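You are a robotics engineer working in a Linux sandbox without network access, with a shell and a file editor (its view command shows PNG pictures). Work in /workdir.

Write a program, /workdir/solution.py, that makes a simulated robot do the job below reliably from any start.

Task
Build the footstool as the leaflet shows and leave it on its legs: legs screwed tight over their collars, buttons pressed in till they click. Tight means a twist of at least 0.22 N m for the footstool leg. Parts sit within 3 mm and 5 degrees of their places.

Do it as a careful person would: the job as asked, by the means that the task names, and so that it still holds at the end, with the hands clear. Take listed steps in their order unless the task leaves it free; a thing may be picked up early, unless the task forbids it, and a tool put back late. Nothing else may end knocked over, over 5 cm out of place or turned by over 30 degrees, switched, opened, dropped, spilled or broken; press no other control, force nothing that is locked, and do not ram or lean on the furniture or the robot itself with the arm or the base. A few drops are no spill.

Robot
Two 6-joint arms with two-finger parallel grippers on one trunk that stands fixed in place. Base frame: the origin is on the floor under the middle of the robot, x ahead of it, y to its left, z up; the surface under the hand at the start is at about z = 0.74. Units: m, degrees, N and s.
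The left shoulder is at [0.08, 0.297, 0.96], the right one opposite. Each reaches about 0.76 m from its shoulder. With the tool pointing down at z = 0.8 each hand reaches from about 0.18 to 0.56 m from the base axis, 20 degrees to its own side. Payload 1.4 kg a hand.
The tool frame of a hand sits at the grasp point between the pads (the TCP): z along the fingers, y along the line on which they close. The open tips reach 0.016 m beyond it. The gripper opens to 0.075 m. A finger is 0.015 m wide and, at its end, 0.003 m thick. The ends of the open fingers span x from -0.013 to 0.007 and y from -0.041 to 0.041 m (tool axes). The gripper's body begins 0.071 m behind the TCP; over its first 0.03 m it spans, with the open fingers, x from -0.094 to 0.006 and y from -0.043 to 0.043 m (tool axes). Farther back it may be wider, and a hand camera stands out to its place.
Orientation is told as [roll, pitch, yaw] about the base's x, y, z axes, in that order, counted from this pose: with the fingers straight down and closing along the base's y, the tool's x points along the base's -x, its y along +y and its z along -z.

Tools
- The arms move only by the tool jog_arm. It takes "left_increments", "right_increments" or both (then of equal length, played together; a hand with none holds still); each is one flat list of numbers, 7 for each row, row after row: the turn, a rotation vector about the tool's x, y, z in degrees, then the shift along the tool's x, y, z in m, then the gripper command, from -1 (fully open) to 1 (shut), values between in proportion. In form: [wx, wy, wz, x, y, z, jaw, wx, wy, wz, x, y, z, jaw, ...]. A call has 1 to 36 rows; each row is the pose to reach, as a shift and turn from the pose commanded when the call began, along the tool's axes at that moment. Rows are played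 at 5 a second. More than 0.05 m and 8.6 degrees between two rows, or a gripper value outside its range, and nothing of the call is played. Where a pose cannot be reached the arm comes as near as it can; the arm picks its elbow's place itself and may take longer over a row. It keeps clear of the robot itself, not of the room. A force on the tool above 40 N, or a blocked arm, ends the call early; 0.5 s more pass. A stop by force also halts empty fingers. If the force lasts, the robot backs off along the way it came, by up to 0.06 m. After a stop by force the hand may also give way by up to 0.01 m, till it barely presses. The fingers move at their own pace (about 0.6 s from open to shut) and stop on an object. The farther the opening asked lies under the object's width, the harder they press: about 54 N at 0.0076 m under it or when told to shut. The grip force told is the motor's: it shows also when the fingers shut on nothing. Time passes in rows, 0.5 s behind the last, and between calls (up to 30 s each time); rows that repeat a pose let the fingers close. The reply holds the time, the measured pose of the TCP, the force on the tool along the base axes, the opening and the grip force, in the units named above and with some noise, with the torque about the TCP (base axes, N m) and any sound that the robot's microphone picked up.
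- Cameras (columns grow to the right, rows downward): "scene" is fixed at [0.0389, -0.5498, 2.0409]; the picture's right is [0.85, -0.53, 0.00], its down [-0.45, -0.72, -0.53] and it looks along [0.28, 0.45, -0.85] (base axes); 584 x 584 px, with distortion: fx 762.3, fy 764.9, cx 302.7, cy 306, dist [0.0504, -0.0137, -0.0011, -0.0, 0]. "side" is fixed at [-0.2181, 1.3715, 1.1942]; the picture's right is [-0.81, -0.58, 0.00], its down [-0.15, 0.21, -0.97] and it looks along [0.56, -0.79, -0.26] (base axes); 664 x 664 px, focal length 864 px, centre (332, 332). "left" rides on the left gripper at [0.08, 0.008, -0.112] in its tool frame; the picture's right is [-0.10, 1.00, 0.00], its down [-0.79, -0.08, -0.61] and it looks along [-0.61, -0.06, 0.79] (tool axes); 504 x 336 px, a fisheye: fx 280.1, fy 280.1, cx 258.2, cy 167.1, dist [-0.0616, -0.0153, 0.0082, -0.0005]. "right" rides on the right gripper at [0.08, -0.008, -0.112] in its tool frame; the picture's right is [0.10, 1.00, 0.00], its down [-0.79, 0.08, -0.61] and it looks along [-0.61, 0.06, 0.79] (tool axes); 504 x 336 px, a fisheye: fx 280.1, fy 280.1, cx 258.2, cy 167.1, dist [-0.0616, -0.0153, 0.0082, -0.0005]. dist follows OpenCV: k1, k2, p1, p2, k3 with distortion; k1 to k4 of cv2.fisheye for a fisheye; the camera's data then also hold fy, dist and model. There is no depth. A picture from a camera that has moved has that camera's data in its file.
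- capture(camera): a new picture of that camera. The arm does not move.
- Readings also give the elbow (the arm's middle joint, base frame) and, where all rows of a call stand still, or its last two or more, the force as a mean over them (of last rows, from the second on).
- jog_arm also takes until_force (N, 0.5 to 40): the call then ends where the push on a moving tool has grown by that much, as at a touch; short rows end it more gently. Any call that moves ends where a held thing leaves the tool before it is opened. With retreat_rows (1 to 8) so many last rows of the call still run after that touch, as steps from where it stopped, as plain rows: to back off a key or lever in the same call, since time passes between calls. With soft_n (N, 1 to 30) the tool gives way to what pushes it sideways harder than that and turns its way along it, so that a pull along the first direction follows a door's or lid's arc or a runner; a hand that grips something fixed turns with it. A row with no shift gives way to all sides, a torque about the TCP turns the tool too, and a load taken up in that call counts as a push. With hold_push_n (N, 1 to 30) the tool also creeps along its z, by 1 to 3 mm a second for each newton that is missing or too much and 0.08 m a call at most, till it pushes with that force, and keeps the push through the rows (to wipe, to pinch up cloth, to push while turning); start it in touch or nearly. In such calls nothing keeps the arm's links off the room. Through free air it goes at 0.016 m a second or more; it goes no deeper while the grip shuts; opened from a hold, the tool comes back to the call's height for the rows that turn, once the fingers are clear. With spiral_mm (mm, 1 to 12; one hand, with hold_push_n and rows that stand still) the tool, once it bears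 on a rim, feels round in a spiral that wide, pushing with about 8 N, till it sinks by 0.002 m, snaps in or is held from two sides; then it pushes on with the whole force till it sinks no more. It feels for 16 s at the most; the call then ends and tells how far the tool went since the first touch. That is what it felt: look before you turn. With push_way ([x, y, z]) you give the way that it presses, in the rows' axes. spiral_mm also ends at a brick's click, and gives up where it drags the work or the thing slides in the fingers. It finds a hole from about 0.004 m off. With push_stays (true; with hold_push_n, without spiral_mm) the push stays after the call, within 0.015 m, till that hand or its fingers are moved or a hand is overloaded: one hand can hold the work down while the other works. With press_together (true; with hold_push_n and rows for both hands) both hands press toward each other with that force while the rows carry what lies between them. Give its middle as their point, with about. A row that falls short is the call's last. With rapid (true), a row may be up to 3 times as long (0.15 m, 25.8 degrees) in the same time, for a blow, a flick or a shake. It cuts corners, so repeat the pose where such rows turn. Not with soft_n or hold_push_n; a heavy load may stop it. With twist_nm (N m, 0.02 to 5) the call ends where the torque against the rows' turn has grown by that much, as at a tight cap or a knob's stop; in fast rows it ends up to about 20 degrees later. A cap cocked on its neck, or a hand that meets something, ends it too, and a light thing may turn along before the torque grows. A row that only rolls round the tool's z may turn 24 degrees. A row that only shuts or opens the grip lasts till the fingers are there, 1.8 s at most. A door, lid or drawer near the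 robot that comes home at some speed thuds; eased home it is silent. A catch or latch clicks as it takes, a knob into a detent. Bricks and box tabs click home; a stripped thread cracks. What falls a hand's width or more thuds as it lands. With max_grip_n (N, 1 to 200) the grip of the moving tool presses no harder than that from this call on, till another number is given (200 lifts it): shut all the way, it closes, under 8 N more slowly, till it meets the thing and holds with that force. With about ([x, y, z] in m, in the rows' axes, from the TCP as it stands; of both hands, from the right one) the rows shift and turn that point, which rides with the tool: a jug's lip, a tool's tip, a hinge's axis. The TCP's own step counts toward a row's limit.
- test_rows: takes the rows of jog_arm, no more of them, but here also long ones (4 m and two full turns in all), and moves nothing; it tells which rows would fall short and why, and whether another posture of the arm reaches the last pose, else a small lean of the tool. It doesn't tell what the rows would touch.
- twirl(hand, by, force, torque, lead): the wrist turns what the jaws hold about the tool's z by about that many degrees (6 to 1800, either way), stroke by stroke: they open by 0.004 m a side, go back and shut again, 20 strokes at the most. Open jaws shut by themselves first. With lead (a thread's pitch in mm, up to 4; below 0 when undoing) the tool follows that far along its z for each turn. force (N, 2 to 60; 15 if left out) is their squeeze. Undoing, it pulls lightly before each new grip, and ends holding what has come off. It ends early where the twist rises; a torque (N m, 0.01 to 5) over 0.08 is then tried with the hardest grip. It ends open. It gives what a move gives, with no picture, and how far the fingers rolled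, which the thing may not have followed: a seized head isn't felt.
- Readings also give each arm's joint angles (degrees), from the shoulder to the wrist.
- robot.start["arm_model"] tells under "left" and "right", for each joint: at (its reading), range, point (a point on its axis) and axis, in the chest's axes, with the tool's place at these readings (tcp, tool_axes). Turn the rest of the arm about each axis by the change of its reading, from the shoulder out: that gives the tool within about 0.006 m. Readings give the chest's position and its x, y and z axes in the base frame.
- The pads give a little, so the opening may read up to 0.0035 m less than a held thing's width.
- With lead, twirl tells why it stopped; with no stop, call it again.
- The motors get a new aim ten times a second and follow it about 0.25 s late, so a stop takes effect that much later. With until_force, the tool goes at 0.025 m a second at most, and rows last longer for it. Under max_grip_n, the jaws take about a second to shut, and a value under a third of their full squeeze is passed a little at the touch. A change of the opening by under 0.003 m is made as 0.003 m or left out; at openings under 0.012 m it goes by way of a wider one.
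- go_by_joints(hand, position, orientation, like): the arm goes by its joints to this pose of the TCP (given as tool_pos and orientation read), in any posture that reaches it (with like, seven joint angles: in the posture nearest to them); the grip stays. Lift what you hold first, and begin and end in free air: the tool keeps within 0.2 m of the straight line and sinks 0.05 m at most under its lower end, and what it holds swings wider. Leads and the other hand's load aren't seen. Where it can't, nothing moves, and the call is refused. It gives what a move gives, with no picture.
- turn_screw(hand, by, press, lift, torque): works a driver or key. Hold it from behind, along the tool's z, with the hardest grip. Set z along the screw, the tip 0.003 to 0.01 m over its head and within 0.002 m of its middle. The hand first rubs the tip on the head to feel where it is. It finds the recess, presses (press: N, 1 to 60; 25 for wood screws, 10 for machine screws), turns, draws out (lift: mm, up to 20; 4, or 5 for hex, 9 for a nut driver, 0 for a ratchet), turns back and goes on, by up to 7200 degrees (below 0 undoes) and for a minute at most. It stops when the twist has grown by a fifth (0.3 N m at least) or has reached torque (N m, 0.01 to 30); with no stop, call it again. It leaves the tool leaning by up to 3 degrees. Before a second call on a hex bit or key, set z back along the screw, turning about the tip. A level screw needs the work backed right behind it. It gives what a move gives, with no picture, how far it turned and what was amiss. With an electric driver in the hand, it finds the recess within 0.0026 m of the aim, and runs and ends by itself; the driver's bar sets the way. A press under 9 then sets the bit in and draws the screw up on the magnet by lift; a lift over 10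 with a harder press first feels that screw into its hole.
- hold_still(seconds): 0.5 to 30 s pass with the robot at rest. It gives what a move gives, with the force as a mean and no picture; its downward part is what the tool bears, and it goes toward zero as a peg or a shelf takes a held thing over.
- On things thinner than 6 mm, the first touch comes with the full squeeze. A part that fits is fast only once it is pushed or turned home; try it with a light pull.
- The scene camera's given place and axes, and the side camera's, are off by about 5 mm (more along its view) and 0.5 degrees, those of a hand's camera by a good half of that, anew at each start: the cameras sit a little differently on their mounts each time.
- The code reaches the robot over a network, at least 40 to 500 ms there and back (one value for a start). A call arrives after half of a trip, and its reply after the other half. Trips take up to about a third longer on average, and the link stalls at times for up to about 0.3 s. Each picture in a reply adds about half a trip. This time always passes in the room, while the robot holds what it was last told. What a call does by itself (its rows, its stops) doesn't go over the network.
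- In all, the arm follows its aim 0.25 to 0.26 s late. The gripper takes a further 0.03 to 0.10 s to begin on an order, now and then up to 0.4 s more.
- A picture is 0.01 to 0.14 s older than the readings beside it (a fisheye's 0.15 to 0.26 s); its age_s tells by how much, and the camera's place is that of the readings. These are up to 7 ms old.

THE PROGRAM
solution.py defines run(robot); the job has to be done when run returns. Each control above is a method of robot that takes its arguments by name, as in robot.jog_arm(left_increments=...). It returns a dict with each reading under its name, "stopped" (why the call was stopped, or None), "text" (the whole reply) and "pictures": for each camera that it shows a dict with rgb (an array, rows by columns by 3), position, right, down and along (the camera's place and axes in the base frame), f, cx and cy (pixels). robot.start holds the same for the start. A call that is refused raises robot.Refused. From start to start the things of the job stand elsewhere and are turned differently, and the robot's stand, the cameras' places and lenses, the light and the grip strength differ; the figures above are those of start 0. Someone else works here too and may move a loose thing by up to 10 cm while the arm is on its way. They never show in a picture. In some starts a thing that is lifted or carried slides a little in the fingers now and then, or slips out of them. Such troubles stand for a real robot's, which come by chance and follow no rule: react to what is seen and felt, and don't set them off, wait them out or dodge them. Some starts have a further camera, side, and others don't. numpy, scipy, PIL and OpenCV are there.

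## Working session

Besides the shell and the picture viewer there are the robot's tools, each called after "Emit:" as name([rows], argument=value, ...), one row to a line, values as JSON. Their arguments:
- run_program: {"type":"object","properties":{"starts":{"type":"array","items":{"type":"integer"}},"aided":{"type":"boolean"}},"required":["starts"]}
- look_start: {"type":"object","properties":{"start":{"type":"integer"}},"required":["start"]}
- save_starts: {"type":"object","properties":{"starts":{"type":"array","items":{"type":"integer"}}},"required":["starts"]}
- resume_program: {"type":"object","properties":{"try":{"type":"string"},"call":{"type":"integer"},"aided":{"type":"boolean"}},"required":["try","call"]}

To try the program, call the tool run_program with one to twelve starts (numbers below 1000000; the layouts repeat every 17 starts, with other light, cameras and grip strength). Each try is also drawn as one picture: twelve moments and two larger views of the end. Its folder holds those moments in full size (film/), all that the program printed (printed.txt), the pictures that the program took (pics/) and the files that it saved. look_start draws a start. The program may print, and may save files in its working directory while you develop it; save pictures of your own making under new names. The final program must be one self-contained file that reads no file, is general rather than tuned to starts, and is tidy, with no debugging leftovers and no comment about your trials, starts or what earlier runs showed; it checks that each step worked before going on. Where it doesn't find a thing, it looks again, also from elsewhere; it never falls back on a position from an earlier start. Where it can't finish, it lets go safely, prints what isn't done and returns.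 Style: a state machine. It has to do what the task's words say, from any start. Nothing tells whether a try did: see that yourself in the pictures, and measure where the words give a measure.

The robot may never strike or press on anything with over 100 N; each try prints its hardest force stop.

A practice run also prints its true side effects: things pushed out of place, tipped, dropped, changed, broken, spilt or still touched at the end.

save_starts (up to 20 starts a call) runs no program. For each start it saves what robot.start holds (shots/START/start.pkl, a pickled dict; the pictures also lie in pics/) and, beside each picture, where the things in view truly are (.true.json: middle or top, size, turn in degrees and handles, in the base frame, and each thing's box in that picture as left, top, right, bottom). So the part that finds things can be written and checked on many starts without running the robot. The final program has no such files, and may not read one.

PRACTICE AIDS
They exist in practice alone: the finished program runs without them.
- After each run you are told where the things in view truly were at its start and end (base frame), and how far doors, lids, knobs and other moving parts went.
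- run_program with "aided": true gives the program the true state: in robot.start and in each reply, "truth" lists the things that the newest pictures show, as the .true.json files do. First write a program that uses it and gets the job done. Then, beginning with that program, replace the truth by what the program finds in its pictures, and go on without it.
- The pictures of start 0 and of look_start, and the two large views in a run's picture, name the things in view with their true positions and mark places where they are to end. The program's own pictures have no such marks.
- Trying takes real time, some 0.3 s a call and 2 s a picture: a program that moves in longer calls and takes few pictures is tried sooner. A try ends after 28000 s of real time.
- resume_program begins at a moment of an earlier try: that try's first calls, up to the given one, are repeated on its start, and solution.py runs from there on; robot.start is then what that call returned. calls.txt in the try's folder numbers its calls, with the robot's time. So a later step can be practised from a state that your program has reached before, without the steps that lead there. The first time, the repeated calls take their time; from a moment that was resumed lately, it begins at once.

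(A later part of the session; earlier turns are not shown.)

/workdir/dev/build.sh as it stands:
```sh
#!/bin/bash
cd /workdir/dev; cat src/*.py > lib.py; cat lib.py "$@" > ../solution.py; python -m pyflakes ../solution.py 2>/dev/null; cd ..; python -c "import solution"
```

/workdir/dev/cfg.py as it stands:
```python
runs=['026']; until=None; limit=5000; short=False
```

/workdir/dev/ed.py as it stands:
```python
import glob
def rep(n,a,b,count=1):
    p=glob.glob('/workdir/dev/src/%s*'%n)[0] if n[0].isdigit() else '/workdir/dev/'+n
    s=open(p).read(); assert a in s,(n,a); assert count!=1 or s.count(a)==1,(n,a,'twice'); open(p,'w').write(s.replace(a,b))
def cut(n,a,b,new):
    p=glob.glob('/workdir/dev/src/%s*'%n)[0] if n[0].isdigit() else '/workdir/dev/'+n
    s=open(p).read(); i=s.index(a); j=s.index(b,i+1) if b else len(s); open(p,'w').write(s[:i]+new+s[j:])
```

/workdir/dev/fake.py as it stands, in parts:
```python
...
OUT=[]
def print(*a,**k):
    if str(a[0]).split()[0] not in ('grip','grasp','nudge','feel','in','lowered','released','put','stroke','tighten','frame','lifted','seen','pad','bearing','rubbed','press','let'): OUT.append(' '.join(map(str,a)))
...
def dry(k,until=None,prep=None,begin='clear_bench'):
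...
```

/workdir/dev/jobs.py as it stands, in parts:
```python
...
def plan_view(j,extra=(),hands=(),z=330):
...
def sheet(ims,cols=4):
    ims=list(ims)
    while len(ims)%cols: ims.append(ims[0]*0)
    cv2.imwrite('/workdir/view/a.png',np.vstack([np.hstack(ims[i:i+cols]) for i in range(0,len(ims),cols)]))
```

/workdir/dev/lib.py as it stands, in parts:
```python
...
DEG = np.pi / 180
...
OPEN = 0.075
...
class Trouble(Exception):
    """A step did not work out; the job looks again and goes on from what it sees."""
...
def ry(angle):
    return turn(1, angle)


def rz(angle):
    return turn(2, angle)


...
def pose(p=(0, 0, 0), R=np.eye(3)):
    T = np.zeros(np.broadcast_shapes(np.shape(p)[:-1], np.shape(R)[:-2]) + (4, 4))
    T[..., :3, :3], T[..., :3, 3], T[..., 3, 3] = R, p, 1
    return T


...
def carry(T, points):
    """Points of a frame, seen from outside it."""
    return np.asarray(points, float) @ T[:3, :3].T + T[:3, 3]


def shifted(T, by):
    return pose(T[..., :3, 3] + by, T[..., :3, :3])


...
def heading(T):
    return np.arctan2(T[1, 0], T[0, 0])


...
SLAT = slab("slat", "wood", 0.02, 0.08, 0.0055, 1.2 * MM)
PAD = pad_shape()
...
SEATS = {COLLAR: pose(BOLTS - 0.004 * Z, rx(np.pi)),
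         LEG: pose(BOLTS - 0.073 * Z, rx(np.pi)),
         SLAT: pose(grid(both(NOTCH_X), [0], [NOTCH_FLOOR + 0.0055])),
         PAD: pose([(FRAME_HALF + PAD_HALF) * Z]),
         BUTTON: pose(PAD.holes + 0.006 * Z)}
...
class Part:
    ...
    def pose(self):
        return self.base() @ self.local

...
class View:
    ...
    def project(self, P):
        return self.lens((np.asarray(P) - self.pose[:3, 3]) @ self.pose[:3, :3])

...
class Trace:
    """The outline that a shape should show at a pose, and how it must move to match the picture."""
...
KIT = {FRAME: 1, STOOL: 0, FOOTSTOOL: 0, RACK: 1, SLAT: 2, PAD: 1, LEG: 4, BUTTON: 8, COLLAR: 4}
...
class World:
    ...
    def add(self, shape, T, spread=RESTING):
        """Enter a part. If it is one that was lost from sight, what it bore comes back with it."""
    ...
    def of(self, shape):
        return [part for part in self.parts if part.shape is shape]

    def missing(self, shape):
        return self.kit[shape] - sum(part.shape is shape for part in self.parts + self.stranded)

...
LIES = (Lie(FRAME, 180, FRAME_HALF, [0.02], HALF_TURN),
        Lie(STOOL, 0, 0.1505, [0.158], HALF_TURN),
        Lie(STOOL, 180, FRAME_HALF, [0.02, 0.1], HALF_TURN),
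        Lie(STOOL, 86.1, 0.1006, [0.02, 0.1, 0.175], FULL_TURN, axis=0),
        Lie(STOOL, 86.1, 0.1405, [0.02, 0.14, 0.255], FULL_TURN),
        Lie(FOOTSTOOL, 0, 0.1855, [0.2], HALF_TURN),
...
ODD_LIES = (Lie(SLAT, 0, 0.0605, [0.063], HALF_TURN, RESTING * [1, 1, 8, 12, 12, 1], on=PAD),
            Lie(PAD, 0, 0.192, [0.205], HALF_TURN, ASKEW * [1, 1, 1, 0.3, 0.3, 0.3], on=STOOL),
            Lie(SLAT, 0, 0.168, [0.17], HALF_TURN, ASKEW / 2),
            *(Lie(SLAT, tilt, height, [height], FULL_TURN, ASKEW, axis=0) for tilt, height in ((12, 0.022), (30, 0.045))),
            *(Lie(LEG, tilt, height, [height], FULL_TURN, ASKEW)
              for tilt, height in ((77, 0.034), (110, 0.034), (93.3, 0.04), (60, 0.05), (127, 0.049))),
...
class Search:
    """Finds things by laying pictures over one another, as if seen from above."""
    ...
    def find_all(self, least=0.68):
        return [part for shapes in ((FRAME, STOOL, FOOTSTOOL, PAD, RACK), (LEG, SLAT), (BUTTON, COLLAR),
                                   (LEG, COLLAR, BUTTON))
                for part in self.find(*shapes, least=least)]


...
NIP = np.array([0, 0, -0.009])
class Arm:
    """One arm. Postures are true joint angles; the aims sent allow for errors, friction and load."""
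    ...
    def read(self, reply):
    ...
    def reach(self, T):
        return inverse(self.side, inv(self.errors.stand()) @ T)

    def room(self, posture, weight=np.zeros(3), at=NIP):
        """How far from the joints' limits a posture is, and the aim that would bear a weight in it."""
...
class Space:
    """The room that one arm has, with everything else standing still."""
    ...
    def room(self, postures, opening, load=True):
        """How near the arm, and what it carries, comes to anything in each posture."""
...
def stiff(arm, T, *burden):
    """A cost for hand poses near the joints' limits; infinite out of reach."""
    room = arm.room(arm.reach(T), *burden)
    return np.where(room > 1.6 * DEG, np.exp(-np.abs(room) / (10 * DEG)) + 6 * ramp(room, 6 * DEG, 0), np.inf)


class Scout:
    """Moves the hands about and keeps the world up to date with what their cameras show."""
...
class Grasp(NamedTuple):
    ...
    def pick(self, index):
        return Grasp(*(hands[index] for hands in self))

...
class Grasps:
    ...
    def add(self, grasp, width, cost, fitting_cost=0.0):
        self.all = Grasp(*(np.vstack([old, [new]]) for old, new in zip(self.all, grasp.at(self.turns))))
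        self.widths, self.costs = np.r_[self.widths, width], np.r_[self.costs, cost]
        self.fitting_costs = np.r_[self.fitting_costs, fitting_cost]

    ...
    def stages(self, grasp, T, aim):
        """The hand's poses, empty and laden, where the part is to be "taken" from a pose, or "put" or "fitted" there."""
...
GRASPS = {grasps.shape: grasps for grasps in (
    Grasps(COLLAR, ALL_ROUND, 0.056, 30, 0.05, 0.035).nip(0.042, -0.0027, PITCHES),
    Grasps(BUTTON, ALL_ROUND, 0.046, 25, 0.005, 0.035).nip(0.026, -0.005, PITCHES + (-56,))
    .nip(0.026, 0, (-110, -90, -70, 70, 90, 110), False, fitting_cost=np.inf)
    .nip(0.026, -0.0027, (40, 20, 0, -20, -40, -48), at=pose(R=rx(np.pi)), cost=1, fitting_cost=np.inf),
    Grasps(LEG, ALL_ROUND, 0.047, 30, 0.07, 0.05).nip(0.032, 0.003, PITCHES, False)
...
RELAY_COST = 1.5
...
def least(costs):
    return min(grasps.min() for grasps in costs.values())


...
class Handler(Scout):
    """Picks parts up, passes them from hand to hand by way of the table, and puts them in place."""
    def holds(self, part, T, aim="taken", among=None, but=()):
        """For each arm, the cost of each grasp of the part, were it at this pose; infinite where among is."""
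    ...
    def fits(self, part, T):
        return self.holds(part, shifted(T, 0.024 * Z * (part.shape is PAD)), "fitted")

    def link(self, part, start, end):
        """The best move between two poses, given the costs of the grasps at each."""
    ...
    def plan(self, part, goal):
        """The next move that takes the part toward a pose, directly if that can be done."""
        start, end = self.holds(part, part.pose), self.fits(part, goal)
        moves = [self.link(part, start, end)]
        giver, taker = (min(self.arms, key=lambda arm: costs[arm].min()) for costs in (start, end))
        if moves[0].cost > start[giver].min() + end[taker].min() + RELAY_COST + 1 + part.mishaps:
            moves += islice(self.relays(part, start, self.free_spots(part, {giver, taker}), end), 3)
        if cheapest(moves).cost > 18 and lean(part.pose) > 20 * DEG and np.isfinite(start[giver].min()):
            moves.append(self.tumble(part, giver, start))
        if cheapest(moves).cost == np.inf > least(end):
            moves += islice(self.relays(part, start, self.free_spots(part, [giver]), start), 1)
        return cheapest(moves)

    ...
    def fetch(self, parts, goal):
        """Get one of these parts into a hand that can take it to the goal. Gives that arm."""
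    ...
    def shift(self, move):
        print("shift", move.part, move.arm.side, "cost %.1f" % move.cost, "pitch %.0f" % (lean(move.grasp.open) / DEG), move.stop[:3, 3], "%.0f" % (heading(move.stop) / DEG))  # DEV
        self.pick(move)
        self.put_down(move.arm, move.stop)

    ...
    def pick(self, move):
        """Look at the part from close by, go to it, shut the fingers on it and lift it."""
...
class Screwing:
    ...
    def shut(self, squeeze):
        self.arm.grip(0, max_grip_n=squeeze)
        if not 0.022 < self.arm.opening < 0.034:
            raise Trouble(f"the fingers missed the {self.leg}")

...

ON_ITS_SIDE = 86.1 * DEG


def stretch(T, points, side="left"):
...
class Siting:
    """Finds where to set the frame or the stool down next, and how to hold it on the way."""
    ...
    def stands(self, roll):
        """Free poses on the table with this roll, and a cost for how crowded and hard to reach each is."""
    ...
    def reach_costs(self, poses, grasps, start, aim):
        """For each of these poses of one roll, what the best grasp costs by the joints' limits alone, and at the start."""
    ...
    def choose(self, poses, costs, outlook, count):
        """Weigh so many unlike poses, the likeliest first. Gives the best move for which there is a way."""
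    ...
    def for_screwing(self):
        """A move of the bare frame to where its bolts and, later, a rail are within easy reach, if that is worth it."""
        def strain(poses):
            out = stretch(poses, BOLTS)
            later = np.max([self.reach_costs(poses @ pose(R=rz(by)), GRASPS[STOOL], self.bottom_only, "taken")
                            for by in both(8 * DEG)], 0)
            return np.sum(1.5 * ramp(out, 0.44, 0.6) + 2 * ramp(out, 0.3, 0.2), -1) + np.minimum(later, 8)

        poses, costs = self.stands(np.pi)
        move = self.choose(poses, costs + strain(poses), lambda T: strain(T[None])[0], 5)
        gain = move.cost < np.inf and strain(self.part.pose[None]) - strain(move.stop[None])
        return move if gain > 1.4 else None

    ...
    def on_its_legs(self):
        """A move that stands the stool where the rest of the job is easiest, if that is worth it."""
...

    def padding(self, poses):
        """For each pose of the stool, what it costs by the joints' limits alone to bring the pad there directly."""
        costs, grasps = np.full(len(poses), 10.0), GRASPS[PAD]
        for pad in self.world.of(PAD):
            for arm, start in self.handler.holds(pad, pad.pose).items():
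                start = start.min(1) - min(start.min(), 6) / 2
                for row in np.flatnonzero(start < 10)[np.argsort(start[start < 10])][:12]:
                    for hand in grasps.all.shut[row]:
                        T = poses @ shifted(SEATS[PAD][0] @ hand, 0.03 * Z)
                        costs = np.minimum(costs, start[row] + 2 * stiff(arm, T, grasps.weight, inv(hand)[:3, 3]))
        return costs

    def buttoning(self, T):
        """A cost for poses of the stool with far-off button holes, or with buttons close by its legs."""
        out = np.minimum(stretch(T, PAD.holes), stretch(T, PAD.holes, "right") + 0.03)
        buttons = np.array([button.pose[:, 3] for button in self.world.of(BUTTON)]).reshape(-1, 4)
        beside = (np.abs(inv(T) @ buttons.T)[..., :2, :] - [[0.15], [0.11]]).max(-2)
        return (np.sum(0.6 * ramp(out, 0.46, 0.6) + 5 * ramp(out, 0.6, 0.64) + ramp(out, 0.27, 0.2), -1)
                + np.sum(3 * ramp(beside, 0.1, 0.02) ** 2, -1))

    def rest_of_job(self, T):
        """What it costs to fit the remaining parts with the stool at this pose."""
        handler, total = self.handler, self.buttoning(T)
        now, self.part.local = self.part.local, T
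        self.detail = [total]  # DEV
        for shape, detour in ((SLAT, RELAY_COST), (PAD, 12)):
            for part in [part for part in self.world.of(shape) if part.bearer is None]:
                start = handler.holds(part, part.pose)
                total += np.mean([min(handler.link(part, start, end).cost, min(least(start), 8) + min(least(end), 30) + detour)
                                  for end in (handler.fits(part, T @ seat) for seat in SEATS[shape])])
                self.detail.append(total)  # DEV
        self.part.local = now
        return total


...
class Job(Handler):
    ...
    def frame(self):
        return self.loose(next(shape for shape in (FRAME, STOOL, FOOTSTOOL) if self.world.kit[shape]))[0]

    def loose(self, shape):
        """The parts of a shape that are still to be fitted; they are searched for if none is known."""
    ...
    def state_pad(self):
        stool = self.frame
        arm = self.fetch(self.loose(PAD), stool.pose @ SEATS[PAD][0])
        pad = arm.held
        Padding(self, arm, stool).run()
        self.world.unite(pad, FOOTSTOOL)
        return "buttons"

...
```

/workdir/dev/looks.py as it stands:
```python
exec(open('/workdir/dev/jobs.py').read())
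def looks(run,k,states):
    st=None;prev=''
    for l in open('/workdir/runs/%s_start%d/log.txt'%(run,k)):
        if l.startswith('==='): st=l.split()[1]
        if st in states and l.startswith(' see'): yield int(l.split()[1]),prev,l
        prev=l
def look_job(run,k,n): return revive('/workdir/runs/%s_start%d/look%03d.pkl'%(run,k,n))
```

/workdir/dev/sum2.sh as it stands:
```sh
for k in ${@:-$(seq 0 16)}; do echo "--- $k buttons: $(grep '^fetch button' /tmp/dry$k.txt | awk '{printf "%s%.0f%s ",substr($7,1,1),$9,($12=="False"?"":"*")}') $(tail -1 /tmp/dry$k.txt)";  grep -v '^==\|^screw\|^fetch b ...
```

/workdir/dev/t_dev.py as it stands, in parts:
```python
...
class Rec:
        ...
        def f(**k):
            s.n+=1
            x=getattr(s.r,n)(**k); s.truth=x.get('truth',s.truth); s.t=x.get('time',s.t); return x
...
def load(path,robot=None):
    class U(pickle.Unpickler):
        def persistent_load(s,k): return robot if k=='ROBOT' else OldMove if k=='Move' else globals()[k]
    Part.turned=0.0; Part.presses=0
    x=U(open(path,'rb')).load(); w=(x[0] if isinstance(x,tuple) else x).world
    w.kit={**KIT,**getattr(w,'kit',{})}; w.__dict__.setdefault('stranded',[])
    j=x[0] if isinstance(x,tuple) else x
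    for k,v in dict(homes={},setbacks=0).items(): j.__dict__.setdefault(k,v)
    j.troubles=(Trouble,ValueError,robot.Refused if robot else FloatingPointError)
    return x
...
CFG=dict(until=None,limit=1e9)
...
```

```bash
cd /workdir/dev; python - <<'E'
from ed import *
rep('70','gain > 1.4','gain > 0.65')
rep('fake.py','j.troubles','j.troubles',0) if 'j.troubles' in open('fake.py').read() else None
E
bash build.sh t_dev.py; nproc; timeout 560 python fake.py; bash sum2.sh | cut -c1-330
```

```text
2
--- 0 buttons: l3 l3* l1 l3* l1 l1 l1 r3* l1 l1 l1  == end cpu 35 t 1475
 left 3.2 pitch 170 [0.49 0.38 0.84] 135; left 14.6 pitch 90 [0.51 0.28 0.89] 135;rest 12.04079009203406 [0.87 1.33 0.83 9.01];slat left 1.0 pitch 28;slat left 1.1 pitch 28;pad left 9.0 pitch 71;The footstool is built.;
--- 1 buttons: l3 l1 l1 l1 l1 r4* l2 r2 r3* l1  == end cpu 28 t 1403
 left 3.0 pitch 170 [0.44 0.16 0.84] 38; left 9.4 pitch 90 [0.46 0.19 0.89] 7;rest 6.687539278001229 [0.45 0.75 0.83 4.65];slat left 1.1 pitch 28;slat left 0.5 pitch 20;pad left 4.7 pitch 74;The footstool is built.;
--- 2 buttons: l3 r5* l2 l4 l1 l1 r3* l1 r2* l1 l3  == end cpu 38 t 1530
 left 3.2 pitch 170 [0.51 0.33 0.84] 128; left 14.5 pitch 90 [0.51 0.31 0.89] 142; left 11.3 pitch 40 [0.51 0.35 0.89] 52;rest 9.078421677184084 [0.79 1.1  3.61 3.57];slat left 6.0 pitch 52;slat left 0.9 pitch 28;pad left 3.6 pitch 72;The footstool is built.;
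--- 3 buttons: r2 r2* r1 r1 r1 r1 r0 r1 r0  == end cpu 34 t 1361
 left 2.6 pitch 170 [ 0.37 -0.1   0.84] 7; left 10.1 pitch 90 [ 0.39 -0.01  0.89] 165;rest 7.407916495108678 [0.48 1.09 1.06 4.78];slat left 1.7 pitch 28;slat left 0.4 pitch 20;pad left 4.8 pitch 74;The footstool is built.;
--- 4 buttons: l2 l4 l1 l1 r1 r3* l1 r1 r3* l1  == end cpu 44 t 1448
 left 2.9 pitch 170 [0.42 0.11 0.84] 98; left 15.9 pitch 90 [0.46 0.07 0.89] 112; left 11.5 pitch 28 [0.46 0.09 0.89] 0;rest 9.100983796208594 [0.93 0.7  0.77 6.71];slat left 1.1 pitch 28;slat left 0.4 pitch 20;pad left 6.7 pitch 74;The footstool is built.;
--- 5 buttons: r5* l3 r3 r3* l1 l1 r2* l1 r2 r3* l1 r3  == end cpu 39 t 1520
 left 3.0 pitch 170 [0.39 0.09 0.84] 90; left 16.0 pitch 90 [0.46 0.11 0.89] 135;rest 17.30856285048421 [ 1.12  1.77  1.73 12.69];slat left 3.0 pitch 30;slat left 0.5 pitch 20;pad left 12.7 pitch 71;The footstool is built.;
--- 6 buttons: r2 r1 r2 r1 r1 r1 r0 r0  == end cpu 43 t 1373
 left 2.9 pitch 170 [ 0.37 -0.13  0.84] 7; right 15.7 pitch 90 [0.42 0.02 0.89] 75; right 16.0 pitch 28 [ 0.37 -0.01  0.89] 52;rest 12.887714324876159 [ 0.18  0.39  0.38 11.94];slat left 0.4 pitch 20;pad left 11.9 pitch 74;The footstool is built.;
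--- 7 buttons: l3 l2 l1 l2 l0 r3* l1 r2* l0 r2* l0  == end cpu 45 t 1622
 left 3.1 pitch 170 [0.46 0.28 0.84] 120; left 16.1 pitch 90 [0.54 0.26 0.89] 120; left 10.1 pitch 28 [0.46 0.26 0.89] 23;rest 8.460916282149656 [0.29 0.66 0.8  6.72];slat left 1.0 pitch 28;slat left 0.4 pitch 28;pad left 6.7 pitch 74;The footstool is built.;
--- 8 buttons:  == end cpu 52 t 3556
shift leg right 3.4 pitch 44 [ 0.55 -0.1   0.8 ] -0; left 3.1 pitch 170 [0.51 0.14 0.84] 105; left 18.1 pitch 90 [0.54 0.07 0.89] 120; left 22.2 pitch 28 [0.44 0.19 0.89] 90;rest 16.192510388748428 [ 0.04  0.36  0.31 15.49];slat left 0.3 pitch 20;pad left 12.0 pitch 71 [0.46 0.61 0.77];pad left 4.9 pitch 71 [0.46 0.61 0.77];pad:
--- 9 buttons: l2 l3 r3* l1 r2* l1 r3* l1 l1 l2 l1  == end cpu 35 t 1367
 left 2.9 pitch 170 [0.46 0.21 0.84] 45; left 15.3 pitch 90 [0.46 0.21 0.89] 15;rest 15.636076733049018 [ 0.36  0.97  0.6  13.71];slat left 0.8 pitch 28;slat left 0.8 pitch 20;pad left 13.7 pitch 74;The footstool is built.;
--- 10 buttons: l2 r4* l1 r3 l1 r2* l0 l1 r2* l0 r2* l0  == end cpu 47 t 1620
 left 3.0 pitch 170 [0.46 0.16 0.84] 38; left 16.9 pitch 90 [0.54 0.16 0.89] 23; left 18.8 pitch 40 [0.49 0.19 0.89] 112;rest 15.201191003894873 [ 0.67  0.53  1.87 12.14];slat left 0.6 pitch 28;slat left 1.8 pitch 28;pad left 12.1 pitch 67;The footstool is built.;
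--- 11 buttons: l2 l1 r3 l4 r2 r7* l2 r2 l2  == end cpu 38 t 1443
drag slat left 4.4 pitch 25 [0.04 0.02 0.  ];drag slat left 1.6 pitch 25 [0.06 0.03 0.  ]; left 3.1 pitch 170 [0.42 0.16 0.84] 38; left 10.5 pitch 90 [0.44 0.14 0.89] 0;rest 8.018057802314708 [0.41 1.46 1.28 4.87];slat left 2.1 pitch 35;slat left 0.4 pitch 20;pad left 4.9 pitch 74;The footstool is built.;
--- 12 buttons: r5* l2 l2 r4* l1 r4* l1 r2 r3* l1 r1 r4* l1  == end cpu 37 t 1508
 left 3.0 pitch 170 [0.46 0.16 0.84] 38; left 12.4 pitch 90 [0.46 0.14 0.89] 0;rest 9.943914932612024 [0.65 0.79 0.9  7.6 ];slat left 1.2 pitch 28;slat left 0.5 pitch 28;pad left 7.6 pitch 74;drag button right 3.5 pitch 62 [-0.04 -0.02  0.  ];The footstool is built.;
--- 13 buttons: l3 r2 r1 l4 r1 r2 r2 r1  == end cpu 49 t 1399
drag slat left 2.0 pitch 25 [0.04 0.06 0.  ];drag slat right 2.8 pitch 25 [ 0.04 -0.02  0.  ]; left 2.8 pitch 170 [ 0.37 -0.05  0.84] 7; right 15.4 pitch 90 [0.44 0.16 0.89] 68; left 15.9 pitch 10 [0.42 0.07 0.89] 38;rest 12.813260281459213 [2.22 0.37 0.43 9.79];slat left 0.5 pitch 20;slat left 0.3 pitch 20;pad left 9.8 pitch 71
--- 14 buttons: r3 r1 l2 r1 r3* l1 r3* l1 r3* l1 r1  == end cpu 35 t 1521
 left 3.0 pitch 170 [ 0.44 -0.01  0.84] 23; right 15.3 pitch 28 [0.42 0.09 0.89] 128;rest 11.671022444782885 [0.88 0.99 2.65 7.14];slat left 1.3 pitch 28;slat left 2.8 pitch 35;pad left 7.1 pitch 76;The footstool is built.;
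--- 15 buttons: l2 r6* l3 l1 r6* l1 r2 r2 r2* l1 r2  == end cpu 27 t 1492
 left 3.0 pitch 170 [ 0.44 -0.01  0.84] 23; left 8.8 pitch 90 [0.46 0.14 0.89] 15;rest 5.950701531415051 [0.58 0.62 0.7  4.05];slat left 0.8 pitch 28;slat left 0.5 pitch 28;pad left 4.1 pitch 72;The footstool is built.;
--- 16 buttons: l3 l5 l1 l4* l1 l0 r2 r4* l2 r4  == end cpu 34 t 1395
 left 3.0 pitch 170 [0.46 0.26 0.84] 52; left 10.2 pitch 90 [0.49 0.21 0.89] 23;rest 7.8361668972985825 [0.64 0.65 0.74 5.8 ];slat left 1.0 pitch 28;slat left 0.4 pitch 20;pad left 5.8 pitch 72;The footstool is built.;
```

```bash
cd /workdir/dev; grep -n -A14 "^== turn_over" /tmp/dry8.txt | cut -c1-140; timeout 300 python fake.py 8 13 5 >/dev/null; cat > tmp.py <<'E'
exec(open('/workdir/dev/looks.py').read())
ims=[]
for s in ('turn_over','pad'):
    j=load('/workdir/dev/jobs/8_%s.pkl'%s); ims.append(plan_view(j,z=500))
p=j.world.of(PAD)[0]
st=j.holds(p,p.pose); en=j.fits(p,j.frame.pose@SEATS[PAD][0])
for a in j.arms: print(a.side,st[a].min(),np.isfinite(st[a]).sum(),en[a].min(),np.isfinite(en[a]).sum(),(st[a].min(1)+en[a].min(1)).min())
print(p.place,heading(p.pose)/DEG)
sheet(ims,2)
E
python tmp.py
```

```text
33:== turn_over cpu 13 t 1002
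34-shift stool at [0.416, 0.162, 0.753] left cost 3.1 pitch 170 [0.51 0.14 0.84] 105
35-shift stool at [0.512, 0.138, 0.841] left cost 18.1 pitch 90 [0.54 0.07 0.89] 120
36-shift stool at [0.536, 0.066, 0.89] left cost 22.2 pitch 28 [0.44 0.19 0.89] 90
37-rest 16.192510388748428 [ 0.04  0.36  0.31 15.49]
38-== slats cpu 39 t 1143
39-fetch slat at [0.459, 0.448, 0.8] left cost 0.3 pitch 20 False
40-fetch slat at [0.458, 0.523, 0.799] left cost 0.3 pitch 20 False
41-== pad cpu 40 t 1199
42-fetch pad at [0.509, 0.448, 0.772] left cost 12.0 pitch 71 [0.46 0.61 0.77]
43-fetch pad at [0.455, 0.615, 0.772] left cost 4.9 pitch 71 [0.46 0.61 0.77]
44-fetch pad at [0.455, 0.615, 0.772] left cost 4.9 pitch 71 [0.46 0.61 0.77]
45-fetch pad at [0.455, 0.615, 0.772] left cost 4.9 pitch 71 [0.46 0.61 0.77]
46-fetch pad at [0.455, 0.615, 0.772] left cost 4.9 pitch 71 [0.46 0.61 0.77]
47-fetch pad at [0.455, 0.615, 0.772] left cost 4.9 pitch 71 [0.46 0.61 0.77]
right inf 0 0.43822082696662296 77 inf
left 3.052618676040651 9 13.067699377798583 2 inf
[0.51 0.45 0.77] 0.18206372805699547
```

View /workdir/view/a.png

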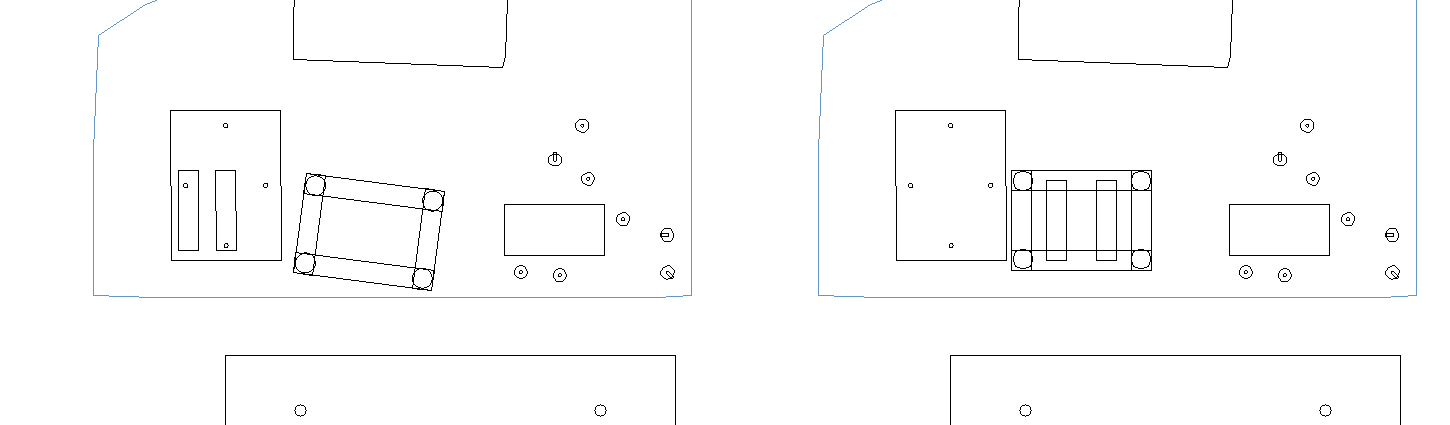

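```bash
cd /workdir/dev; python - <<'E'
from ed import *
rep('70','''    def padding(self, poses):''','''    def for_fitting(self, goal):
        """A move of the pad to where a hand can take it on to its seat, if that is better than going there directly."""
        def onward(T):
            return handler.link(self.part, handler.holds(self.part, T, among=end), end).cost

        handler = self.handler
        end = handler.fits(self.part, goal)
        direct = handler.link(self.part, self.start, end).cost
        if direct < 18:
            return None
        poses, costs = self.stands(0.0)
        move = self.choose(poses, costs + self.reach_costs(poses, self.grasps, end, "taken"), onward, 12)
        return move if move.cost < direct else None

    def padding(self, poses):''')
rep('90','''        arm = self.fetch(self.loose(PAD), stool.pose @ SEATS[PAD][0])
''','''        pads, goal = self.loose(PAD), stool.pose @ SEATS[PAD][0]
        move = Siting(self, pads[0]).for_fitting(goal)
        if not move and self.plan(pads[0], goal).cost == np.inf:
            move = Siting(self, stool).on_its_legs()
        if move:
            self.shift(move)
            return "pad"
        arm = self.fetch(pads, goal)
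''')
rep('60','''        moves = [self.link(part, start, end)]
''','''        moves = [self.link(part, start, end)]
        if part.shape is PAD:
            return moves[0]
''')
E
bash build.sh t_dev.py; BEGIN=pad timeout 300 python fake.py 8; cat /tmp/dry8.txt | cut -c1-150
cat > tmp.py <<'E'
exec(open('/workdir/dev/looks.py').read())
j=load('/workdir/dev/jobs/8_turn_over.pkl'); st=j.frame; st.local=pose([.536,.066,.8905],rz(120*DEG))
s=Siting(j,st); p=j.world.of(PAD)[0]
c=j.holds(p,p.pose)[j.arms[1]]; print(np.sort(c.min(1))[:20])
P,c=s.stands(0.0); b=s.buttoning(P); pd=s.padding(P)
for i in np.argsort(c+b+pd)[:14]: print(P[i,:2,3],'%.0f'%(heading(P[i])/DEG),'%.1f %.1f %.1f'%(c[i],b[i],pd[i]),'%.1f'%s.rest_of_job(P[i]))
print(len(P))
for i in np.argsort(b+pd)[:8]: print(P[i,:2,3],'%.0f'%(heading(P[i])/DEG),'%.1f %.1f %.1f'%(c[i],b[i],pd[i]),'%.1f'%s.rest_of_job(P[i]))
E
python tmp.py
```

```text
== pad cpu 0 t 0
pad: no hand can bring the pad at [0.509, 0.448, 0.772] to its place
pad: no hand can bring the pad at [0.509, 0.448, 0.772] to its place
pad: no hand can bring the pad at [0.509, 0.448, 0.772] to its place
pad: no hand can bring the pad at [0.509, 0.448, 0.772] to its place
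pad: no hand can bring the pad at [0.509, 0.448, 0.772] to its place
pad: no hand can bring the pad at [0.509, 0.448, 0.772] to its place
pad: no hand can bring the pad at [0.509, 0.448, 0.772] to its place
pad: no hand can bring the pad at [0.509, 0.448, 0.772] to its place
pad: no hand can bring the pad at [0.509, 0.448, 0.772] to its place
Not done: fitting the pad, pressing the buttons in
== end cpu 36 t 4
[3.05 3.64 3.77 4.1  4.4  4.4  4.77 4.85 6.81  inf  inf  inf  inf  inf  inf  inf  inf  inf  inf  inf]
[0.51 0.11] 38 1.1 1.4 4.0 19.0
[0.49 0.07] 30 1.2 1.5 3.9 18.9
[0.54 0.11] 38 1.1 2.0 3.8 20.2
[0.51 0.07] 30 1.2 2.0 3.9 19.6
[0.54 0.09] 38 1.1 2.8 3.8 21.0
[0.56 0.14] 45 1.3 3.4 3.9 21.7
[0.49 0.14] 38 1.1 0.8 7.1 18.0
[0.54 0.07] 38 1.2 4.0 4.2 22.2
[0.51 0.14] 38 1.1 1.2 7.1 18.8
[0.54 0.07] 30 1.2 4.9 3.9 23.3
[0.51 0.09] 38 1.1 1.7 7.2 19.3
[0.56 0.11] 38 1.2 5.2 3.8 24.1
[0.54 0.14] 128 0.7 2.4 7.1 20.2
[0.54 0.07] 120 0.6 6.5 3.1 21.6
891
[0.49 0.07] 30 1.2 1.5 3.9 18.9
[0.51 0.11] 38 1.1 1.4 4.0 19.0
[0.54 0.11] 38 1.1 2.0 3.8 20.2
[0.51 0.07] 30 1.2 2.0 3.9 19.6
[0.54 0.09] 38 1.1 2.8 3.8 21.0
[0.56 0.14] 45 1.3 3.4 3.9 21.7
[0.49 0.14] 38 1.1 0.8 7.1 18.0
[0.54 0.07] 38 1.2 4.0 4.2 22.2
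```

```bash
cd /workdir/dev; cat > tmp.py <<'E'
exec(open('/workdir/dev/looks.py').read())
j=load('/workdir/dev/jobs/8_turn_over.pkl'); st=j.frame; st.local=pose([.536,.066,.8905],rz(120*DEG))
s=Siting(j,st); p=j.world.of(PAD)[0]; a=j.arms[1]; G=GRASPS[PAD]
start=j.holds(p,p.pose); c0=start[a].min(1)
T=pose([.51,.11,.8905],rz(37.5*DEG)); st.local=T; goal=shifted(T@SEATS[PAD][0],.024*Z)
end=j.fits(p,T@SEATS[PAD][0])[a]; sp=Space(j.world,a,[p]+j.world.of(SLAT),alone=True)
for r in np.argsort(c0)[:9]:
    t=(goal@G.all.shut[r])[:,0,3].argmin(); g=G.all.pick((r,t)); e,l=G.stages(g,goal,'fitted')
    print(r,'%.1f own %.1f'%(c0[r],G.costs[r]),g.shut[:2,3],'end',end[r].min(),'stiff',np.array([stiff(a,x) for x in e+l]),'room',np.array([sp.room(a.reach(x[None]),OPEN,False)[0]*1e3 for x in e+l]).round(),(a.reach(e[1])/DEG).round())
st.local=pose([.536,.066,.8905],rz(120*DEG))
P,c=s.stands(0.0); b=s.buttoning(P); t0=time.time()
pd=s.reach_costs(P@shifted(SEATS[PAD][0],.024*Z),G,start,'fitted'); print(time.time()-t0)
for i in np.argsort(c+b+pd)[:14]: print(P[i,:2,3],'%.0f'%(heading(P[i])/DEG),'%.1f %.1f %.1f'%(c[i],b[i],pd[i]),'%.1f'%s.rest_of_job(P[i]),np.diff(s.detail))
E
python tmp.py
```

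```text
56 3.1 own 1.1 [-0.14  0.  ] end inf stiff [inf inf inf inf] room [-1000. -1000. -1000. -1000.] [ -70.   26.   11.  -19.   69. -158.]
70 3.6 own 1.9 [-0.14  0.06] end inf stiff [inf inf inf inf] room [-1000. -1000. -1000. -1000.] [ -73.   28.   12.    4.   62. -133.]
58 3.8 own 1.9 [-0.14  0.06] end inf stiff [inf inf inf inf] room [-1000. -1000. -1000. -1000.] [ -73.   17.   25.  -16.   68. -149.]
57 4.1 own 4.1 [-0.14  0.  ] end inf stiff [inf inf inf inf] room [-1000. -1000. -1000. -1000.] [ -68.   22.   13.  -26.   64. -166.]
45 4.4 own 4.2 [-0.14  0.01] end inf stiff [3.21  inf 3.21 2.83] room [    6. -1000.     6.    34.] [-67.   9.  31. -57.  64. 171.]
43 4.4 own 5.1 [-0.14 -0.05] end inf stiff [0.99  inf 0.99 0.89] room [    6. -1000.     6.    34.] [-64.  20.  18. -59.  64. 166.]
71 4.8 own 4.9 [-0.14  0.06] end inf stiff [inf inf inf inf] room [-1000. -1000. -1000. -1000.] [ -71.   23.   13.   -3.   58. -143.]
59 4.9 own 4.9 [-0.14  0.06] end inf stiff [inf inf inf inf] room [-1000. -1000. -1000. -1000.] [ -71.   12.   27.  -23.   63. -158.]
47 6.8 own 5.1 [-0.14  0.07] end inf stiff [inf inf inf inf] room [-1000. -1000. -1000. -1000.] [-70.  -1.  42. -50.  65. 179.]
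0.0876150131225586
[0.54 0.14] 128 0.7 2.4 9.6 20.2 [ 1.64  1.61 14.59]
[0.54 0.07] 120 0.6 6.5 5.6 21.6 [ 2.29  2.25 10.63]
[0.56 0.14] 128 0.8 5.8 6.6 22.0 [ 2.35  2.34 11.57]
[0.56 0.11] 128 0.7 7.0 6.1 22.4 [ 2.17  2.13 11.09]
[0.51 0.09] 120 0.6 1.8 12.5 20.6 [ 1.38  1.34 16.15]
[0.56 0.07] 120 0.7 9.0 5.5 24.9 [ 2.73  2.69 10.46]
[0.51 0.14] 128 0.6 1.4 13.4 18.9 [ 0.79  0.75 15.93]
[0.51 0.07] 120 0.6 3.3 11.7 23.5 [ 1.92  1.88 16.4 ]
[0.54 0.09] 120 0.6 4.9 10.2 24.2 [ 2.08  2.08 15.2 ]
[0.54 0.04] 120 0.7 7.8 7.6 24.9 [ 2.23  2.19 12.61]
[0.56 0.04] 120 0.8 10.0 5.4 25.8 [ 2.72  2.68 10.43]
[0.54 0.11] 128 0.6 3.7 12.2 23.5 [ 1.89  1.85 16.13]
[0.54 0.07] 128 0.7 6.8 9.2 26.1 [ 2.59  2.55 14.2 ]
[0.56 0.09] 120 0.7 7.9 8.2 26.3 [ 2.63  2.64 13.17]
```

```bash
cd /workdir/dev; python - <<'E'
from ed import *
cut('70','''    def padding(self, poses):''','''    def buttoning''','''    def padding(self, poses):
        """For each pose of the stool, what it costs by the joints' limits alone to bring the pad there."""
        costs, grasps = np.full(len(poses), 20.0), GRASPS[PAD]
        for pad in self.world.of(PAD):
            start = {arm: np.minimum(own, np.where(grasps.costs[:, None] < 2, own.min() + DETOUR[PAD], np.inf))
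                     for arm, own in self.handler.holds(pad, pad.pose, but=[self.part]).items()}
            costs = np.minimum(costs, self.reach_costs(poses @ shifted(SEATS[PAD][0], 0.024 * Z), grasps, start, "fitted"))
        return costs

''')
cut('70','''        for shape, detour in ((SLAT''','''                self.detail.append''','''        for shape, detour in DETOUR.items():
            for part in [part for part in self.world.of(shape) if part.bearer is None]:
                start = handler.holds(part, part.pose)
                takers = [arm for arm in handler.arms if shape is SLAT or start[arm].min() == least(start)]
                total += np.mean([min(handler.link(part, start, end).cost,
                                      min(least(start), 12) + min(30, *(end[arm].min() for arm in takers)) + detour)
                                  for end in (handler.fits(part, T @ seat) for seat in SEATS[shape])])
''')
rep('70','ON_ITS_SIDE = 86.1 * DEG\n','ON_ITS_SIDE = 86.1 * DEG\nDETOUR = {SLAT: RELAY_COST, PAD: 10}\n')
E
bash build.sh t_dev.py; BEGIN=turn_over UNTIL=buttons timeout 560 python fake.py; bash sum2.sh | grep -v "^---" | sed 's/slat[^;]*;//g;s/pitch //g' | cut -c1-250 | cat -n
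```

```text
     1	 left 3.2 170 [0.49 0.38 0.84] 135; left 14.2 90 [0.51 0.28 0.89] 135;rest 12.04079009203406 [0.87 1.33 0.83 9.01];pad left 9.0 71;
     2	 left 3.0 170 [0.44 0.16 0.84] 38; left 10.3 90 [0.46 0.19 0.89] 7;rest 6.687539278001229 [0.45 0.75 0.83 4.65];pad left 4.7 74;
     3	 left 3.2 170 [0.51 0.33 0.84] 128; left 18.4 90 [0.51 0.33 0.89] 7; left 10.8 28 [0.51 0.35 0.89] 52;rest 9.078421796765939 [0.79 1.1  3.61 3.57];pad left 3.6 72;
     4	 left 2.6 170 [ 0.37 -0.1   0.84] 7; left 10.8 90 [ 0.39 -0.01  0.89] 165;rest 7.407916495108678 [0.48 1.09 1.06 4.78];pad left 4.8 74;
     5	 left 2.9 170 [0.42 0.11 0.84] 98; right 19.2 90 [0.46 0.07 0.89] 38; left 11.5 20 [0.49 0.14 0.89] 7;rest 8.53224296837601 [0.96 0.71 0.78 6.08];pad left 6.1 74;
     6	 left 3.0 170 [0.39 0.09 0.84] 90; left 14.7 90 [0.46 0.11 0.89] 112;rest 20.436932296557238 [ 0.66  0.55  0.55 18.67];shift pad left 18.7 71 [0.61 0.55 0.77] 172;pad left 8.2 72;
     7	 left 2.9 170 [ 0.37 -0.13  0.84] 7; right 15.3 90 [0.42 0.04 0.89] 90; left 17.3 28 [0.46 0.04 0.89] 82;rest 14.003647255669785 [ 0.89  0.58  0.59 11.94];pad left 11.9 76;
     8	 left 3.1 170 [0.46 0.28 0.84] 120; left 17.9 90 [0.54 0.28 0.89] 7; left 10.3 28 [0.46 0.26 0.89] 23;rest 8.46091617519752 [0.29 0.66 0.8  6.72];pad left 6.7 74;
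     9	 left 3.1 170 [0.51 0.14 0.84] 105; left 15.1 90 [0.49 0.14 0.89] 128;rest 21.34164011370678 [ 0.93  0.61  0.57 19.24];shift pad left 18.8 71 [0.58 0.57 0.77] 7;pad left 9.6 67;
    10	 left 2.9 170 [0.46 0.21 0.84] 45; right 14.3 40 [0.39 0.16 0.89] 128;rest 9.952412251768678 [0.34 0.82 0.44 8.35];pad left 8.4 74;
    11	 left 3.0 170 [0.46 0.16 0.84] 38; right 15.9 35 [0.39 0.16 0.89] 112; left 17.1 20 [0.39 0.14 0.89] 112;rest 14.400129790594171 [ 0.35  0.39  1.8  11.86];pad left 11.9 67;
    12	 left 3.1 170 [0.42 0.16 0.84] 38; left 11.0 90 [0.44 0.14 0.89] 0;rest 8.018057802314708 [0.41 1.46 1.28 4.87];pad left 4.9 74;
    13	 left 3.0 170 [0.46 0.16 0.84] 38; left 12.8 90 [0.46 0.14 0.89] 0;rest 9.943914932612024 [0.65 0.79 0.9  7.6 ];pad left 7.6 74;
    14	 left 2.8 170 [ 0.37 -0.05  0.84] 7; left 16.6 90 [0.42 0.09 0.89] 15; left 16.9 20 [0.42 0.07 0.89] 38;rest 12.813260962280069 [2.22 0.37 0.43 9.79];pad left 9.8 71;
    15	 left 3.0 170 [ 0.44 -0.01  0.84] 23; right 14.4 28 [0.39 0.09 0.89] 112;rest 11.429571132269876 [0.18 0.7  2.52 8.03];pad left 8.0 74;
    16	 left 3.0 170 [ 0.44 -0.01  0.84] 23; left 9.8 90 [0.46 0.11 0.89] 15;rest 5.977897614801712 [0.73 0.65 0.74 3.86];pad left 3.9 72;
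    17	 left 3.0 170 [0.46 0.26 0.84] 52; left 10.8 90 [0.49 0.21 0.89] 23;rest 7.8361668972985825 [0.64 0.65 0.74 5.8 ];pad left 5.8 72;
```

```bash
cd /workdir/dev; cat > faulty.py <<'E'
# dry run with injected faults
exec(open('/workdir/dev/fake.py').read().split("if __name__")[0])
rng=np.random.default_rng(1)
_feel=Handler.feel_in; Handler.feel_in=lambda s,*a:_feel(s,*a) and rng.random()<.35
Arm.clicked=lambda s:rng.random()<.4
_ch=Handler.check_hold
def ch(s,arm,*b):
    _ch(s,arm,*b)
    if rng.random()<(.05 if arm.held.shape.radius<.1 else .2):
        p=arm.held; p.local=pose(NIP,ry(rng.normal(0,12 if p.shape.radius<.1 else 5)*DEG))@shifted(p.local,-NIP); raise Trouble('INJECTED %s'%p.shape.name)
Handler.check_hold=ch
def search(s,*sh):
    for p in CFG.pop('lost',[]): s.world.add(p.shape,s.homes[p.shape])
    s.last_known=[]
Scout.search=search
_lose=Scout.lose
def lose(s,p): CFG.setdefault('lost',[]).append(p); _lose(s,p)
Scout.lose=lose
_cp=checkpoint
def checkpoint(j,s): CFG['n']=0; j.__dict__.pop('view',None); OUT.append('== '+s) if s!=CFG.get('st') else 0; CFG['st']=s
def one(k):
    try: dry(k)
    except Exception: OUT.append(traceback.format_exc())
    open('/tmp/fault%d.txt'%k,'w').write('\n'.join(OUT)+'\n')
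with __import__('multiprocessing').get_context('fork').Pool(2) as p: p.map(one,[int(a) for a in sys.argv[1:]],1)
E
timeout 560 python faulty.py 0 3 5 8 11 14; for k in 0 3 5 8 11 14; do echo "--- $k"; grep -v '^==\|^screw\|^fetch\|^shift\|^rubbed\|^rest\|^drag' /tmp/fault$k.txt | sed 's/ at .[^]]*]//' | cut -c1-100 | uniq -c | tr -s ' ' | tr '\n' ';' | cut -c1-1200; echo; done
```

```text
--- 0
 1 collars: INJECTED collar; 1 legs: INJECTED leg; 2 pad: INJECTED pad; 2 buttons: INJECTED button; 1 The footstool is built.;

--- 3
 2 draw_near: INJECTED frame; 2 legs: INJECTED leg; 1 turn_over: INJECTED stool; 3 pad: INJECTED pad; 2 buttons: INJECTED button; 1 The footstool is built.;

--- 5
 2 collars: INJECTED collar; 2 draw_near: INJECTED frame; 1 legs: INJECTED leg; 6 pad: INJECTED pad; 1 Not done: 1 of the buttons did not click.;

--- 8
 1 collars: INJECTED collar; 1 turn_over: INJECTED stool; 9 pad: no hand can bring the pad to its place; 1 Not done: fitting the pad, pressing the buttons in;

--- 11
 2 collars: INJECTED collar; 1 draw_near: INJECTED frame; 1 legs: the leg does not go in; 2 turn_over: INJECTED stool; 1 buttons: INJECTED button; 1 Not done: 1 of the buttons did not click.;

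--- 14
 2 collars: INJECTED collar; 1 The footstool is built.;
```

```bash
cd /workdir/dev; for k in 5 6 12 13 10; do echo "-- $k"; grep -n "^lost\|^  find\|^ see" ../runs/026_start$k/log.txt | awk -F: '{print $2}' | awk '/^ see/{c=$2; next} c>100{print c, $0}' | tr -s ' ' | cut -c1-80 | head -12; done
```

```text
-- 5
212 lost sight of the button at [0.479, -0.319, 0.757]
217 find button tilt 0 [ 444.76 -262.04 757.88] match 0.86
386 lost sight of the leg at [0.507, 0.244, 0.843]
463 lost sight of the button at [0.442, -0.245, 0.758]
469 find button tilt 0 [ 445.55 -262.91 757.91] match 0.91
-- 6
358 lost sight of the leg at [0.377, -0.123, 0.843]
363 find leg tilt 93 [ 284.16 -188.24 756.23] match 0.83
620 lost sight of the leg at [0.223, -0.153, 0.756]
625 find leg tilt 93 [ 283.32 -188.14 756.32] match 0.89
636 lost sight of the leg at [0.223, -0.154, 0.756]
641 find leg tilt 93 [ 283.04 -188.02 756.34] match 0.89
650 lost sight of the leg at [0.223, -0.154, 0.756]
655 find leg tilt 93 [ 280.17 -180.02 756.24] match 0.89
-- 12
288 lost sight of the leg at [0.439, 0.049, 0.843]
293 find leg tilt 93 [505.98 -12.91 756.26] match 0.89
410 lost sight of the leg at [0.498, 0.275, 0.843]
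525 lost sight of the leg at [0.403, -0.255, 0.907]
532 find leg tilt 93 [ 397.86 -309.25 756.05] match 0.87
592 lost sight of the leg at [0.282, 0.09, 0.845]
-- 13
417 lost sight of the leg at [0.337, -0.048, 0.843]
422 find leg tilt 93 [ 494.14 -108.46 756.15] match 0.88
1110 lost sight of the button at [0.41, 0.376, 0.758]
1115 find button tilt 91 [411.88 372.03 753.08] match 0.85
-- 10
523 lost sight of the leg at [0.353, 0.014, 0.805]
528 find leg tilt 93 [284.38 -53.98 756.19] match 0.88
```

```bash
cd /workdir/dev; grep -A12 "^== turn_over" /tmp/fault8.txt | cut -c1-120; cat > tsearch.py <<'E'
exec(open('/workdir/dev/looks.py').read())
run=sys.argv[1]; ims=[]
for s in sys.argv[2:]:
    k,n0=map(int,s.split(':'))
    N=sorted(int(f[-8:-4].strip('k')) for f in glob.glob('/workdir/runs/%s_start%d/look*.pkl'%(run,k))); N=[n for n in N if n>n0][:5]
    j=look_job(run,k,N[0]); views=[]; have=set(j.world.parts)
    for n in N:
        v=look_job(run,k,n).view; v.arm=[a for a in j.arms if a.side==v.arm.side][0]; views.append(v)
        if len(views)>1:
            t0=time.time(); Search(j.world,views,LIES+ODD_LIES).find_all(max(0.68,0.9-0.04*len(views))); print(s,n,'%.1fs'%(time.time()-t0),[sh.name for sh in KIT if j.world.missing(sh)])
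            if not any(map(j.world.missing,KIT)): break
    for v in (views*2)[:3]:
        im=np.clip(v.rgb*min(2.2,200/np.percentile(v.rgb,97)),0,255).astype(np.uint8)
        for p in set(j.world.parts)-have:
            for u in v.project(carry(p.pose,Trace(v,p.shape,p.pose,[]).points)): cv2.circle(im,tuple(np.round(u).astype(int)),1,(0,255,0),-1)
        ims.append(im[...,::-1])
sheet(ims,3)
E
timeout 500 python tsearch.py 026 5:386 12:410 12:592 6:620
```

```text
== turn_over
shift stool at [0.416, 0.162, 0.753] left cost 3.1 pitch 170 [0.51 0.14 0.84] 105
turn_over: INJECTED stool
shift stool at [0.416, 0.162, 0.753] left cost 4.7 pitch 170 [0.56 0.14 0.84] 105
shift stool at [0.56, 0.138, 0.841] left cost 17.0 pitch 90 [0.51 0.16 0.89] 142
rest 22.039047482040157 [ 1.27  1.54  1.49 17.74]
== slats
fetch slat at [0.459, 0.448, 0.8] left cost 2.8 pitch 35 False
fetch slat at [0.458, 0.523, 0.799] left cost 0.4 pitch 20 False
== pad
pad: no hand can bring the pad at [0.509, 0.448, 0.772] to its place
pad: no hand can bring the pad at [0.509, 0.448, 0.772] to its place
pad: no hand can bring the pad at [0.509, 0.448, 0.772] to its place
5:386 391 8.9s ['leg']
5:386 393 10.5s ['leg']
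  find leg tilt 94 [500.81 656.09 780.17] match 0.74
5:386 396 5.6s []
12:410 415 8.8s ['leg']
12:410 417 10.9s ['leg']
12:410 420 9.6s ['leg']
  find leg tilt 93 [406.8  275.18 781.52] match 0.71
12:410 422 4.5s []
12:592 598 6.3s ['leg']
12:592 600 8.0s ['leg']
12:592 603 9.2s ['leg']
12:592 605 8.9s ['leg']
  find leg tilt 93 [ 283.87 -188.24  756.38] match 0.89
6:620 625 0.7s []
```

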